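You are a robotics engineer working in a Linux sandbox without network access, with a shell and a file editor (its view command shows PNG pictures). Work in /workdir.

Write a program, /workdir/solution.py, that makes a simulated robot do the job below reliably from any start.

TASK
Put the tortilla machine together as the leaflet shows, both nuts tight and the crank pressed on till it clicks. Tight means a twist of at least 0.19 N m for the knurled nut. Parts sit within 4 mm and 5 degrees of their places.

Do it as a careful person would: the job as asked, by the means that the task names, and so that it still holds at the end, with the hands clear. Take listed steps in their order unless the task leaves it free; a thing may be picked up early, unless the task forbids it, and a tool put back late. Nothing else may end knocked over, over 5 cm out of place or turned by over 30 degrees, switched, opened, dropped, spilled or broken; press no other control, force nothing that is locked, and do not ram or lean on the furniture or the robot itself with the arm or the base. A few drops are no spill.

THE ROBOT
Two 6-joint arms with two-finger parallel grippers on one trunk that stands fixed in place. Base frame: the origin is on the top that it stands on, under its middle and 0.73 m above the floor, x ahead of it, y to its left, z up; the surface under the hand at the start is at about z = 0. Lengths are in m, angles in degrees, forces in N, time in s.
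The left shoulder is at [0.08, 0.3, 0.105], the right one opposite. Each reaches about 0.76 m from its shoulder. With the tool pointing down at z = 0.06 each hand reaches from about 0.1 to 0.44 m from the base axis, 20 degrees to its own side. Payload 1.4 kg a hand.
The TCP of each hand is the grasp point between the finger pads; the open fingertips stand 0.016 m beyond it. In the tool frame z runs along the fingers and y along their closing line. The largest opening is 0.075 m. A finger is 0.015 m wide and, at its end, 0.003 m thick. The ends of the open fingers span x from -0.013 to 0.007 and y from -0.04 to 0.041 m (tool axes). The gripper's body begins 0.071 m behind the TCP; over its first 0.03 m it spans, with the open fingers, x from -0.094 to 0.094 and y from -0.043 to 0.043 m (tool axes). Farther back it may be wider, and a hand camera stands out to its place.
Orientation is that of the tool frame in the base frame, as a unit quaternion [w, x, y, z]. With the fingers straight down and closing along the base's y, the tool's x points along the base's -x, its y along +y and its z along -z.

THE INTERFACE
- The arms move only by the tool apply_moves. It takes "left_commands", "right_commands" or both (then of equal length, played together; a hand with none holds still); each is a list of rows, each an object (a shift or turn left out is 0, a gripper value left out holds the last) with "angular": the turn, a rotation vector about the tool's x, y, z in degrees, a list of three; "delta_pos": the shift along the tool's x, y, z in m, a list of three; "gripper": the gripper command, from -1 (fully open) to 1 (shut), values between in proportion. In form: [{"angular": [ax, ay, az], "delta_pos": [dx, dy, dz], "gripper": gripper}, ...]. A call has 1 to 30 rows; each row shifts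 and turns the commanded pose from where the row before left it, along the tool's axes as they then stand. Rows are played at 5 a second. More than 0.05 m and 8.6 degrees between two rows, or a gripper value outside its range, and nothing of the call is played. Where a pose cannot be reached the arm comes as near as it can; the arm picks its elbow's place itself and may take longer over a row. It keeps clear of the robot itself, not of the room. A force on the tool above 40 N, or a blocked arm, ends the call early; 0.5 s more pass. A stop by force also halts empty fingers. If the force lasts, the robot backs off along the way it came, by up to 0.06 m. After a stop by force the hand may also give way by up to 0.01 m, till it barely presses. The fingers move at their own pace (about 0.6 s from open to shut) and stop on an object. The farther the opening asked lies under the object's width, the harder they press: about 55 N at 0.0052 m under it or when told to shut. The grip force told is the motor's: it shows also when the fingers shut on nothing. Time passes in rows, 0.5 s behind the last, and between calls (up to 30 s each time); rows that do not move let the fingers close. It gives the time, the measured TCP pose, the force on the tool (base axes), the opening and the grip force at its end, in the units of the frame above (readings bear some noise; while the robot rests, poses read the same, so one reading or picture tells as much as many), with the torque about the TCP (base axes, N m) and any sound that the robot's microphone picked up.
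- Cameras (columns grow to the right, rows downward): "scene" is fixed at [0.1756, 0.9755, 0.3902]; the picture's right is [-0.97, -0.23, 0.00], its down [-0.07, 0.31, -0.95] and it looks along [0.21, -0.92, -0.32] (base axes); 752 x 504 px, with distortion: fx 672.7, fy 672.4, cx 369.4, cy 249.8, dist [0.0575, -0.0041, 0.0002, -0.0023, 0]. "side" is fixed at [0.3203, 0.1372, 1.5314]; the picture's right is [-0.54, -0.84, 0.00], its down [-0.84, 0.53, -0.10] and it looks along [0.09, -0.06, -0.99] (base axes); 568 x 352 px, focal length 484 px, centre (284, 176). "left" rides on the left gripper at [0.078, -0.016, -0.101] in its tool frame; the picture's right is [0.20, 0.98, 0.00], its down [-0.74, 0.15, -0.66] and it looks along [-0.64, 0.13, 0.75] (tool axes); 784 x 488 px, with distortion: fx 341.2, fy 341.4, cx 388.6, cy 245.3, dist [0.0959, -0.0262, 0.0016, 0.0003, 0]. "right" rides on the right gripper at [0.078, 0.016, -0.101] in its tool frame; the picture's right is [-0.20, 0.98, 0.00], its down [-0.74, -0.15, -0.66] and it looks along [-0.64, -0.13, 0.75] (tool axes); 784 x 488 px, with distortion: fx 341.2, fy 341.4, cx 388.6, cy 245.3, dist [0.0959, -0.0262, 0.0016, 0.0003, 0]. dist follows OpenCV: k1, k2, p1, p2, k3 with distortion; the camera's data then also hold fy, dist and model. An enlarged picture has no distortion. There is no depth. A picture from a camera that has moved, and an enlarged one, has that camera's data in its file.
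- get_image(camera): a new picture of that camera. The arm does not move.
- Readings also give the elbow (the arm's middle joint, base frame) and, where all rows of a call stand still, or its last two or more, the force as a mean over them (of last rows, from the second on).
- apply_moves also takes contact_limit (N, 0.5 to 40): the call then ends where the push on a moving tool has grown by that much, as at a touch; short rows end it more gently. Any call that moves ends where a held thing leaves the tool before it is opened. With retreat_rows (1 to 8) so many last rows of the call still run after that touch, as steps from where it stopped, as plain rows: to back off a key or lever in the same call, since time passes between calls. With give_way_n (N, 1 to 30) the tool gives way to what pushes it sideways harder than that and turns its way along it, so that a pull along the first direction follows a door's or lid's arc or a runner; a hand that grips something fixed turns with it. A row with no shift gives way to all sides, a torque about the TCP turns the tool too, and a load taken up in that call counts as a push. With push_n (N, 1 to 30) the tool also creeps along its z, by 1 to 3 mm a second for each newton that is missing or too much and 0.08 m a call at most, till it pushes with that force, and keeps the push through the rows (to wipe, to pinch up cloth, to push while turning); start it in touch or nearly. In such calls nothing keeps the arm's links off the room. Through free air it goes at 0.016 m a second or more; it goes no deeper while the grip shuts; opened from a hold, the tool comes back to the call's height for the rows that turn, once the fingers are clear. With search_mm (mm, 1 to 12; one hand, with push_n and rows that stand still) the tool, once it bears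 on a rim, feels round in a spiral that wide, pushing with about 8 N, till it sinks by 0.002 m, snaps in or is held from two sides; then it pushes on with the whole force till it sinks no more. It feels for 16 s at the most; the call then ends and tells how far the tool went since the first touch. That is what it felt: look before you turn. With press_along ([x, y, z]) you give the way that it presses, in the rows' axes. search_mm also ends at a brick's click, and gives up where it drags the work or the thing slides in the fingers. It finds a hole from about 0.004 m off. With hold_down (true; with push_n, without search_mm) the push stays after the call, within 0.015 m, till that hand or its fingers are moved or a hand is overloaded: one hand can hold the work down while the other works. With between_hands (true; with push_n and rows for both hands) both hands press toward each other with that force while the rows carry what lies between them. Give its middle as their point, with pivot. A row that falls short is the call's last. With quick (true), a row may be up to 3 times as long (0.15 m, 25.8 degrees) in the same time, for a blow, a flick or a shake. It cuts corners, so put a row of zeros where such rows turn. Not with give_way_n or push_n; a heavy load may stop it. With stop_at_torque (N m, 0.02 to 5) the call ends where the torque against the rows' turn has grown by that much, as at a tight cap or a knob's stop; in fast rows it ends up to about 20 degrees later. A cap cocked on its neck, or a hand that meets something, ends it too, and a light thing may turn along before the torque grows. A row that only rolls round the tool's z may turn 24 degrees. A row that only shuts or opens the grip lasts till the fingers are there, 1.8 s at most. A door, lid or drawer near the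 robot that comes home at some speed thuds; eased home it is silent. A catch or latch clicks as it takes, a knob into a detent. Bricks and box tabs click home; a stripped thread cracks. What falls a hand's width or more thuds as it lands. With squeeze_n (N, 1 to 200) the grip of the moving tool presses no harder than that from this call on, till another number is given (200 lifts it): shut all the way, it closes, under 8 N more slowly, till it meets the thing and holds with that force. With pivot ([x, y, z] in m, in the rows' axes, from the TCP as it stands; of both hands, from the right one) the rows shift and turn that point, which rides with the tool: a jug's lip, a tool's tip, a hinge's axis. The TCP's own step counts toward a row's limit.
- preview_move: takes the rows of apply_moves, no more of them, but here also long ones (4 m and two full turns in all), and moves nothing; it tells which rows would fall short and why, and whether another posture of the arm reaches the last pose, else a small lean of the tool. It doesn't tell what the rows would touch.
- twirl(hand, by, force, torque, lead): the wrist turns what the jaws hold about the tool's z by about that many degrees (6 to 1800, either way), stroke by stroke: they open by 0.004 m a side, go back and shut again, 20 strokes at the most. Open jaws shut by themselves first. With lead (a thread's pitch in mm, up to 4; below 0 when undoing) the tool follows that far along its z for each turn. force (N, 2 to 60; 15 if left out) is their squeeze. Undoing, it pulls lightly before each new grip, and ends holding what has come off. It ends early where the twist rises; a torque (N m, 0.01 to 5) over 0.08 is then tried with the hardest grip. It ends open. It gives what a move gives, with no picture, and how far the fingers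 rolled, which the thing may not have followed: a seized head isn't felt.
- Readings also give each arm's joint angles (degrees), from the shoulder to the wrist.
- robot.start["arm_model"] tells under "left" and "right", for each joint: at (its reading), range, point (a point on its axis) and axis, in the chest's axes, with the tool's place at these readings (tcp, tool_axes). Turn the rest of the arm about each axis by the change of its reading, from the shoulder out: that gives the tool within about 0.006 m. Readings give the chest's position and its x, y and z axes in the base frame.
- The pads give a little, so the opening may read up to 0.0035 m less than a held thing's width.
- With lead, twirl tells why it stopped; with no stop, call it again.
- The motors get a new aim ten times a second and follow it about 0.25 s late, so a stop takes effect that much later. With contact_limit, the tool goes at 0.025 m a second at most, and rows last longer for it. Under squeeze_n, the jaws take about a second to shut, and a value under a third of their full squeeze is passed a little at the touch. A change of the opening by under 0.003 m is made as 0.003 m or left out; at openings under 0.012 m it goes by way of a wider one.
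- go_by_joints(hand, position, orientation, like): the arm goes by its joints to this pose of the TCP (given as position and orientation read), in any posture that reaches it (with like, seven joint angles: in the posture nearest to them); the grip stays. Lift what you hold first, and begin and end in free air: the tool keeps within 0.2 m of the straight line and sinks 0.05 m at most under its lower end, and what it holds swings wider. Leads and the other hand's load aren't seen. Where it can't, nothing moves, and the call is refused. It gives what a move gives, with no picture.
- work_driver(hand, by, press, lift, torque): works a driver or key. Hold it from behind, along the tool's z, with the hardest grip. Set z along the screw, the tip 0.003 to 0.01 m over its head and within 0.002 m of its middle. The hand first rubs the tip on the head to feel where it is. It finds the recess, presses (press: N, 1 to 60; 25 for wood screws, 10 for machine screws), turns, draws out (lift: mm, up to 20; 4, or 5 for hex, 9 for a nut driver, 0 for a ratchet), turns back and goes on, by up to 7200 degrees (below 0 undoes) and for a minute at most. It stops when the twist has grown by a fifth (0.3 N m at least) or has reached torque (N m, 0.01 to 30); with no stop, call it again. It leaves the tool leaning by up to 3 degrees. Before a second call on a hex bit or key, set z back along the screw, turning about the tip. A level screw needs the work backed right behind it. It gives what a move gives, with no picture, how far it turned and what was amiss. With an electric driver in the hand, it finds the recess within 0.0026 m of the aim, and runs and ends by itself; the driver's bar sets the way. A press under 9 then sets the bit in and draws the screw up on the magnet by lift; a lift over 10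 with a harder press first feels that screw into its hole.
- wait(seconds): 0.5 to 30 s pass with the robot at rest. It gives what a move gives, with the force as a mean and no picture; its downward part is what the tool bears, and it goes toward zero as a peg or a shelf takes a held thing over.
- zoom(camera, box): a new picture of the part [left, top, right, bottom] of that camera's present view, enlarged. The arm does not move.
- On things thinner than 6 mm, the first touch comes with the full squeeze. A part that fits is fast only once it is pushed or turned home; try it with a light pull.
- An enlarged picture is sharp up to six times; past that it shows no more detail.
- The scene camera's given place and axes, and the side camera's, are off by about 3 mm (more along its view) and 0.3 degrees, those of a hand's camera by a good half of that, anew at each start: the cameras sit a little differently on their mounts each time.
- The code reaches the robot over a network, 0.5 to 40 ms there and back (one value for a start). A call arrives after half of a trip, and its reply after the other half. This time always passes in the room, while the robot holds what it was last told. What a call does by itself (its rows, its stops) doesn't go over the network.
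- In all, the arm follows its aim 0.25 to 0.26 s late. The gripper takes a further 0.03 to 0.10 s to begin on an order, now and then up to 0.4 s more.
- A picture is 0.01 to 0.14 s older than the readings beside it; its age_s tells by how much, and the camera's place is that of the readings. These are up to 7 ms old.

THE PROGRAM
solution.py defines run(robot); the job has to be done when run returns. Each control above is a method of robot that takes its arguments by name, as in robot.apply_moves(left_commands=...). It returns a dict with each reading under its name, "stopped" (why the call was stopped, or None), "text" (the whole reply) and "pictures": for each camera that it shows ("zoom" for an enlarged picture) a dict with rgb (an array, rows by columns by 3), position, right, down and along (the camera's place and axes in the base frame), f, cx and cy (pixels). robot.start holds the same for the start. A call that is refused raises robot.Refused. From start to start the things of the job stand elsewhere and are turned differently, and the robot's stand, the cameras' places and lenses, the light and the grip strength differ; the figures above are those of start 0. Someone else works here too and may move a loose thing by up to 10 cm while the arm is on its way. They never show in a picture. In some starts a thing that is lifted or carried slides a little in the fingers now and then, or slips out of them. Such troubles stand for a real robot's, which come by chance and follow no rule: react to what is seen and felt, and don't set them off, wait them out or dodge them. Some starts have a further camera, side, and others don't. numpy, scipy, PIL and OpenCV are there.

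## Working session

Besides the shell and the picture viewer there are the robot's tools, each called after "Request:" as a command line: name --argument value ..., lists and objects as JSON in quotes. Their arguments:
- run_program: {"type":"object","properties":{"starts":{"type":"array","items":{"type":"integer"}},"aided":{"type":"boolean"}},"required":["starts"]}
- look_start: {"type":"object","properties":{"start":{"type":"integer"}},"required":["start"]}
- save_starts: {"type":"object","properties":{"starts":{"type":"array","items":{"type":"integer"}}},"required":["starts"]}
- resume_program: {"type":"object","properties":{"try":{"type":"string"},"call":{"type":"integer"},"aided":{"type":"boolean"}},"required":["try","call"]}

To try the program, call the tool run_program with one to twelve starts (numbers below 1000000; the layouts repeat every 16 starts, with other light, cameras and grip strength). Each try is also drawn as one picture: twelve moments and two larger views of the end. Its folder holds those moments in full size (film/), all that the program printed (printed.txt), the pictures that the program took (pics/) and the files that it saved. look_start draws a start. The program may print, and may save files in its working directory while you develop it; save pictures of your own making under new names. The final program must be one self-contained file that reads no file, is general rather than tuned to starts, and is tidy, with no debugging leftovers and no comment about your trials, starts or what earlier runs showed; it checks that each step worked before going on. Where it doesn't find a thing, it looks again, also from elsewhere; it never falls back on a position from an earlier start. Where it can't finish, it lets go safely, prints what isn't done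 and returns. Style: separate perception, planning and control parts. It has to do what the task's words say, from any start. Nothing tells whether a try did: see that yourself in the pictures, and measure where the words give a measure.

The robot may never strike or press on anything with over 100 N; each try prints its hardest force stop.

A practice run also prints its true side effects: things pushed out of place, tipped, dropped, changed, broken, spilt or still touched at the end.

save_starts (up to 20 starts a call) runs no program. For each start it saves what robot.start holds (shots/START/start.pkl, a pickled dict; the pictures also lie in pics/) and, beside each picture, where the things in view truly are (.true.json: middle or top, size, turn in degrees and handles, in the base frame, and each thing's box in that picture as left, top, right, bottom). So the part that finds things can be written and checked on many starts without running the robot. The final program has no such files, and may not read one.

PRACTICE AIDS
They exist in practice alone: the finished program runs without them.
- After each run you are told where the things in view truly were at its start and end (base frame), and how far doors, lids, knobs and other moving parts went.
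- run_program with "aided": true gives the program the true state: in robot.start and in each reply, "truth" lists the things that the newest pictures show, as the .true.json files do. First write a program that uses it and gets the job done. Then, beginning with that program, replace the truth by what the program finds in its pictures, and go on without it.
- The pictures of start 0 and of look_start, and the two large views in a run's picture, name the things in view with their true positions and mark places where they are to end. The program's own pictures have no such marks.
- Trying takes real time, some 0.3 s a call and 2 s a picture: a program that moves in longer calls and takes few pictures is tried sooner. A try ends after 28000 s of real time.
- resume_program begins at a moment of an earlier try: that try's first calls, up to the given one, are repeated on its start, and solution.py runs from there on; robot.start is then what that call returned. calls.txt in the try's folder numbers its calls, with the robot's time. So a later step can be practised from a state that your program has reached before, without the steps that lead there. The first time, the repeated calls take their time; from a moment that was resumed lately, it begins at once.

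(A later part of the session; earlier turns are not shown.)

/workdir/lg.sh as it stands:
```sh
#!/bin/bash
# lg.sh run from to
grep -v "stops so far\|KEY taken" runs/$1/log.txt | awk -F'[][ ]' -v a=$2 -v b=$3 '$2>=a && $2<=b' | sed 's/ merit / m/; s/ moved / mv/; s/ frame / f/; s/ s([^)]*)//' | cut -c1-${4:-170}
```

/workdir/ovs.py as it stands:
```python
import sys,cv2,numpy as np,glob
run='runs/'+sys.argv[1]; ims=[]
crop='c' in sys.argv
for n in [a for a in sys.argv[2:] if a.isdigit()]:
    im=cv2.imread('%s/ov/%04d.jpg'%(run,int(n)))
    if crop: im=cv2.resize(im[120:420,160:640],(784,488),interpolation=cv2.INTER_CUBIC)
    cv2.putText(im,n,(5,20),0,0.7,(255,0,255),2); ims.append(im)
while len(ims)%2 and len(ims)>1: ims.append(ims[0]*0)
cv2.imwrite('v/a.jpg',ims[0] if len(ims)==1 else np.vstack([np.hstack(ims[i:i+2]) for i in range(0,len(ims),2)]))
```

View /workdir/v/a.jpg

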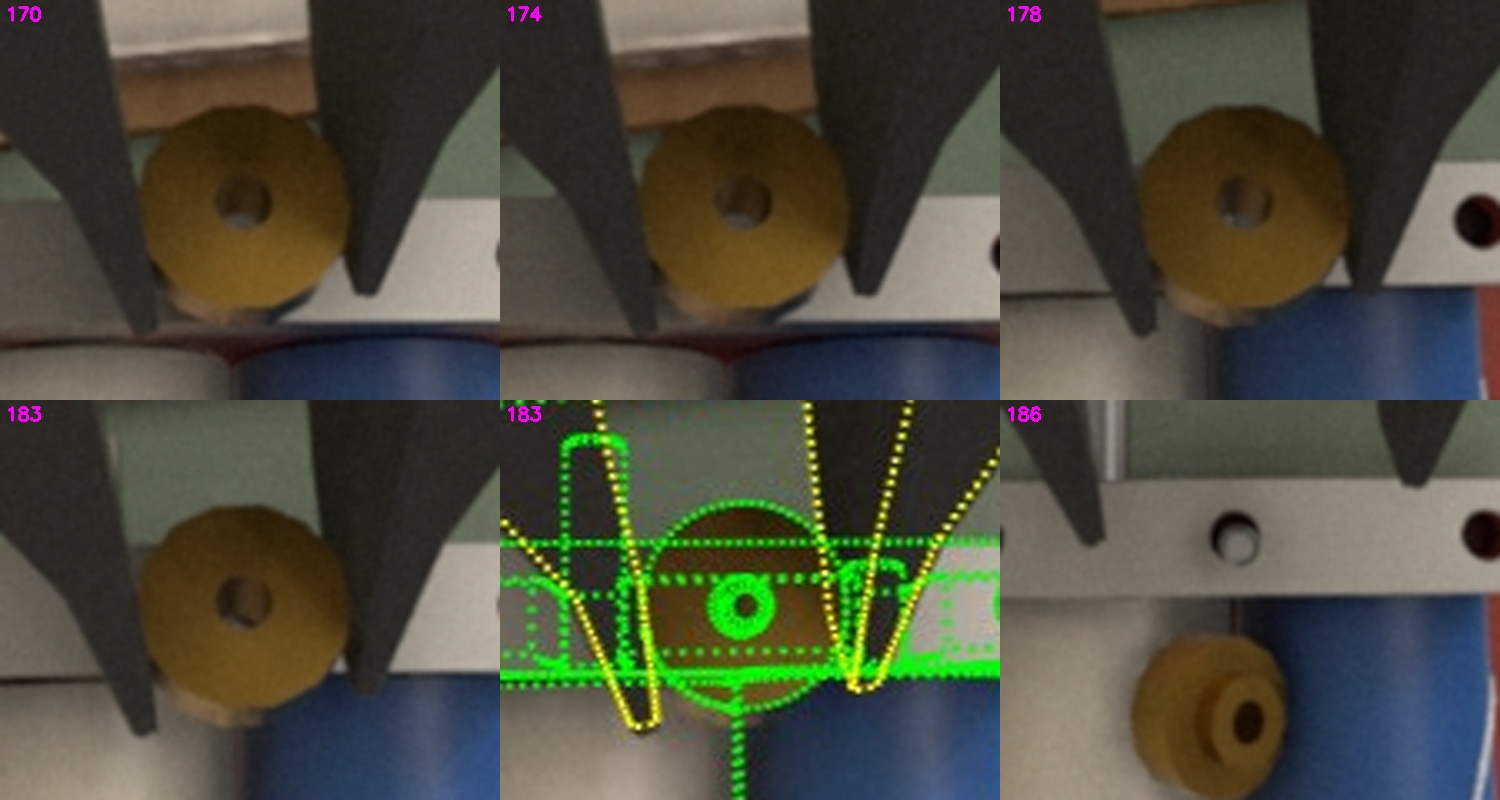

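```bash
cd /workdir; python - <<'EOF'
import cv2,numpy as np
L=[('024_start5',377),('024_start5',393),('024_start10',342),('024_start10',348)]
ims=[cv2.imread('runs/%s/ov/%04d.jpg'%a) for a in L]
cv2.imwrite('v/a.jpg',np.vstack([np.hstack(ims[:2]),np.hstack(ims[2:])]))
EOF
./lg.sh 024_start7 420 470 130 | head -20
```

```text
[420 760s]  look l gear guard m0.91  mv(-0.1 0.8 -0.1|0.0 0.0 0.2) at (140.2 353.3 10.2|0.5 -0.2 89.9) f-0.00
[422 761s]  look l gear guard m0.78  mv(-0.6 0.2 0.0|0.0 0.0 0.2) at (140.0 352.6 10.2|0.5 -0.1 90.1) f-0.00
[422 761s] approach gear guard left c5.6 rel6.0 w12.0 (31.2 -4.0 104.1|0.0 160.0 0.0)
[426 768s]  fingers l 0.0 -> 11.6 F 53.8
[428 770s]  look l gear guard m0.72  mv(0.3 -1.3 -1.6|-0.7 -0.5 -0.7) at (140.1 355.0 32.4|-1.6 -4.7 89.6) f-0.00
[430 776s]  look l gear guard m0.80  mv(-0.5 -0.6 1.0|0.0 0.2 -0.6) at (-1.7 94.3 67.9|0.4 -0.4 -1.3) f0.56
[434 782s]  look l gear guard m0.89  mv(-1.3 10.7 1.6|6.8 -0.6 -0.0) at (-2.1 106.6 54.5|6.8 -0.4 0.2) f0.54
[437 786s]  look l gear guard m0.89  mv(3.5 1.9 -3.1|0.1 -0.5 -0.6) at (0.7 102.7 49.9|1.0 -0.2 -0.4) f0.42
[441 791s]  look l gear guard m0.90  mv(-0.5 2.9 0.4|0.6 0.1 -0.4) at (0.2 99.2 53.1|0.8 -0.1 -0.5) f-0.19
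[443 794s]  lower 41.5->5.0: 38.5 [1. 1. 4.]
[447 805s]  wiggle False
[449 806s]  look l gear guard m0.90  mv(-1.3 1.2 1.1|0.6 0.1 0.0) at (-1.6 99.0 50.3|0.6 -0.2 -0.9) f-0.24
[452 815s]  lookout True [ 50.  -2.  95.  68.  75. -60.]
[455 819s]  look l gear guard m0.90  mv(0.6 1.0 0.0|0.3 -0.0 -0.0) at (-1.1 100.0 53.5|0.8 0.2 0.1) f-0.34
[456 819s]  look r gear guard m0.77  mv(3.0 -1.3 -0.0|-0.3 0.4 -0.1) at (1.9 98.6 53.4|0.4 0.6 -0.0) f0.47
[459 824s]  look l gear guard m0.90  mv(-1.9 1.3 -0.6|0.1 0.5 0.0) at (-0.5 99.5 52.7|0.5 0.2 0.2) f-0.19
[460 824s]  look r gear guard m0.74  mv(1.5 -0.4 0.6|0.1 -0.0 -0.1) at (1.0 99.1 53.3|0.7 0.2 0.2) f0.45
[463 829s]  look l gear guard m0.90  mv(-1.6 0.8 -0.5|0.1 0.3 0.1) at (-1.0 99.4 52.6|0.6 0.0 0.2) f-0.30
[464 829s]  look r gear guard m0.76  mv(1.7 -0.7 0.8|0.1 -0.1 -0.1) at (0.8 98.7 53.4|0.7 -0.1 0.1) f0.48
[466 832s]  lower 41.5->5.0: 39.2 [1. 2. 5.]
```

View /workdir/v/a.jpg

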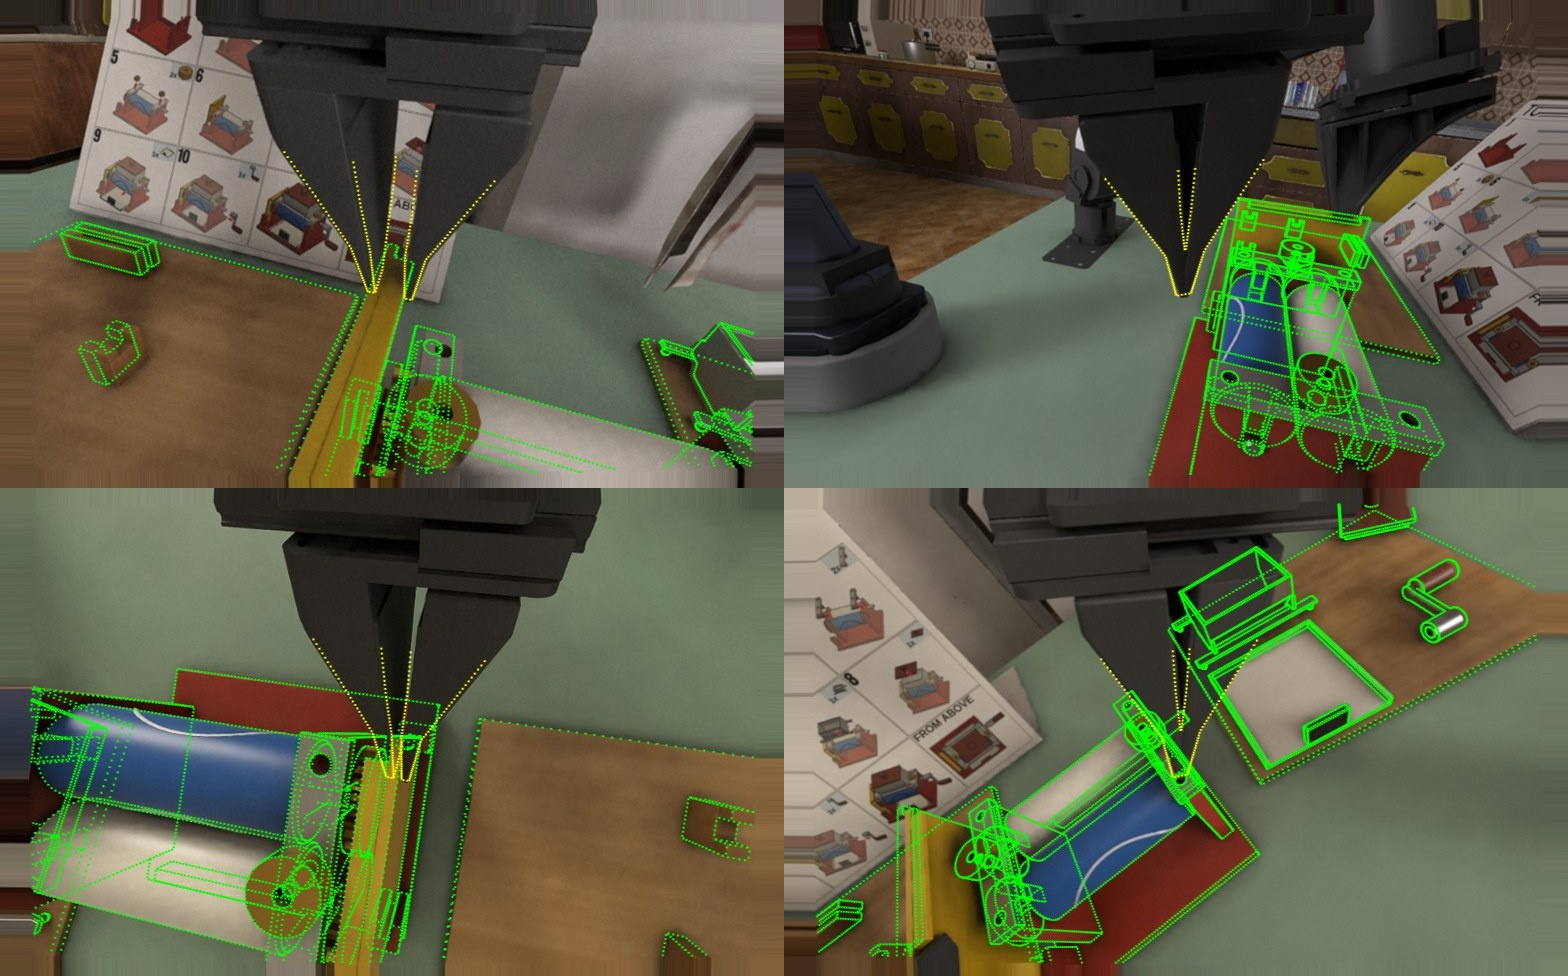

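```bash
cd /workdir; ./lg.sh 024_start5 140 172 150 | grep -v stroke | head -16; grep -h "survey " runs/024_start{5,7,10,15}/log.txt | cut -c1-330; grep -h "SOUND\|KEY [^t]" runs/024_start*/log.txt | cut -c1-120 | head; python ovs.py 024_start5 147 $(ls runs/024_start5/ov | sed 's/.jpg//' | awk '$1>147{print $1+0; exit}')
```

```text
[141 227s]  look l bearing bar m0.82  mv(0.1 0.1 0.0|0.0 0.2 -0.1) at (0.1 67.2 87.0|-0.1 -0.2 -0.5) f0.70
[144 230s]  look l bearing bar m0.75  mv(-0.5 0.3 1.3|0.7 0.4 0.1) at (-0.4 67.6 86.8|0.6 0.2 -0.4) f0.46
[144 230s] DONE bearing bar (-0.4 67.6 86.8|0.6 0.2 -0.4)
[144 230s] == checkpoint bearing bar cpu 75 mem 588
[147 239s]  look l nut m0.00 NOT TAKEN mv(0.0 0.0 -0.0|0.0 -0.0 0.0) at (21.3 168.0 7.3|0.2 -0.4 -1.1) f-0.37
[147 239s] PRINT nut: the nut is not where it was
[149 243s]  look l nut m0.87  mv(-0.3 -0.0 0.0|0.1 -0.4 0.0) at (-35.5 168.1 7.3|0.3 -0.3 2.6) f0.51
[151 245s]  look l nut m0.78  mv(0.0 0.0 -0.1|0.1 -0.2 -0.2) at (-35.4 168.2 7.2|0.4 -0.5 2.4) f-0.37
[151 245s] approach nut left c1.7 rel0.0 w24.8 (1.7 -0.2 20.6|-8.4 -159.8 -1.5)
[154 250s]  fingers l 0.0 -> 23.8 F 55.2
[156 252s]  look l nut m0.74  mv(-0.6 -1.2 -1.1|0.4 0.1 0.0) at (-35.6 165.1 34.5|0.7 -0.4 2.4) f0.61
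[159 262s]  look l nut m0.67  mv(-2.3 -3.8 -4.8|-1.4 -0.3 0.3) at (3.4 -63.9 135.9|-1.0 3.0 -165.1) f-0.31
[160 265s]  lookout True [-0. -8. 92. 83. 75. 30.]
[164 270s]  look l nut m0.67  mv(0.9 0.3 -0.9|-0.7 0.4 -0.3) at (-0.2 -68.6 125.0|0.1 1.3 -165.1) f0.41
[165 270s]  look r nut m0.00 NOT TAKEN mv(0.0 0.0 0.0|0.0 0.0 0.0) at (-0.2 -68.6 125.0|0.1 1.3 -165.1) f-0.00
[167 272s]  lower 7.0->-1.0: 3.1 [ 2. -6.  3.]
[38 50s] survey frame [ 2  1 -1] 0; whit [0 2 2] 0; blue [0 2 2] 0; bar [0 2 0] 1; bar [1 2 0] 1; guard [1 2 1] 0; hopper [ 2 -2 -1] 0; lid [ 2 -3 -1] 0; slide [2 1 1] 1; nut [ 1  2 -1] 0; nut [ 1  1 -1] 0; crank [ 1 -3  0] 2; board [0 2 0] 0; board [ 1 -3  0] 0 rack [ 33. -20.]
[38 50s] == checkpoint survey cpu 58 mem 588
[38 50s] survey frame [ 1  2 -1] 0; whit [2 3 1] 0; blue [2 3 2] 0; bar [3 3 0] 0; bar [ 3  2 -1] 2; guard [2 2 2] 0; hopper [ 1  0 -2] 0; lid [-9  1  2] 11; slide [-9  5  1] 180; nut [ 4  3 -1] 0; nut [2 3 0] 0; crank [1 0 0] 8; board [20  3  0] 0 !!!; board [-5  1  0] 0 rack [ 7. -4.]
[38 50s] == checkpoint survey cpu 59 mem 599
[38 50s] survey frame [-1  2 -1] 0; whit [-2  3  1] 1; blue [-2  3  2] 0; bar [-1  3  0] 0; bar [ 0  2 -1] 3; guard [-1  3  0] 1; hopper [-2 -1 -1] 0; lid [-2 -2  0] 0; slide [-2  3  1] 1; nut [-1  3  0] 0; nut [-2  3 -1] 0; crank [-2 -2  0] 2; board [-1  3  0] 0; board [-3 -1  0] 0 rack [-23. -14.]
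[38 50s] == checkpoint survey cpu 58 mem 584
[38 50s] survey frame [1 1 0] 1; whit [-4  2  2] 1; blue [-4  2  2] 1; bar [-2  3  0] 2; bar [ 1  2 -1] 10; guard [-4  4  0] 2; hopper [ 2  0 -1] 1; lid [ 6 -2 -2] 1; slide [ 0 -2  2] 1; nut [ 0  2 -2] 59; nut [-2  2  0] 0; crank [ 3 -2 -1] 1; board [-3  2  0] 1; board [ 2 -1  0] 1 rack [ 3. -8.]
[38 50s] == checkpoint survey cpu 66 mem 588
[301 583s] KEY stopped in row 6 (left hand) the held thing left the tool; the commanded pose is now the measured one
[301 578s] KEY stopped in row 5 (right hand) the held thing left the tool; the commanded pose is now the measured one
[464 858s] KEY stopped in row 4 (left hand) the held thing left the tool; the commanded pose is now the measured one
```

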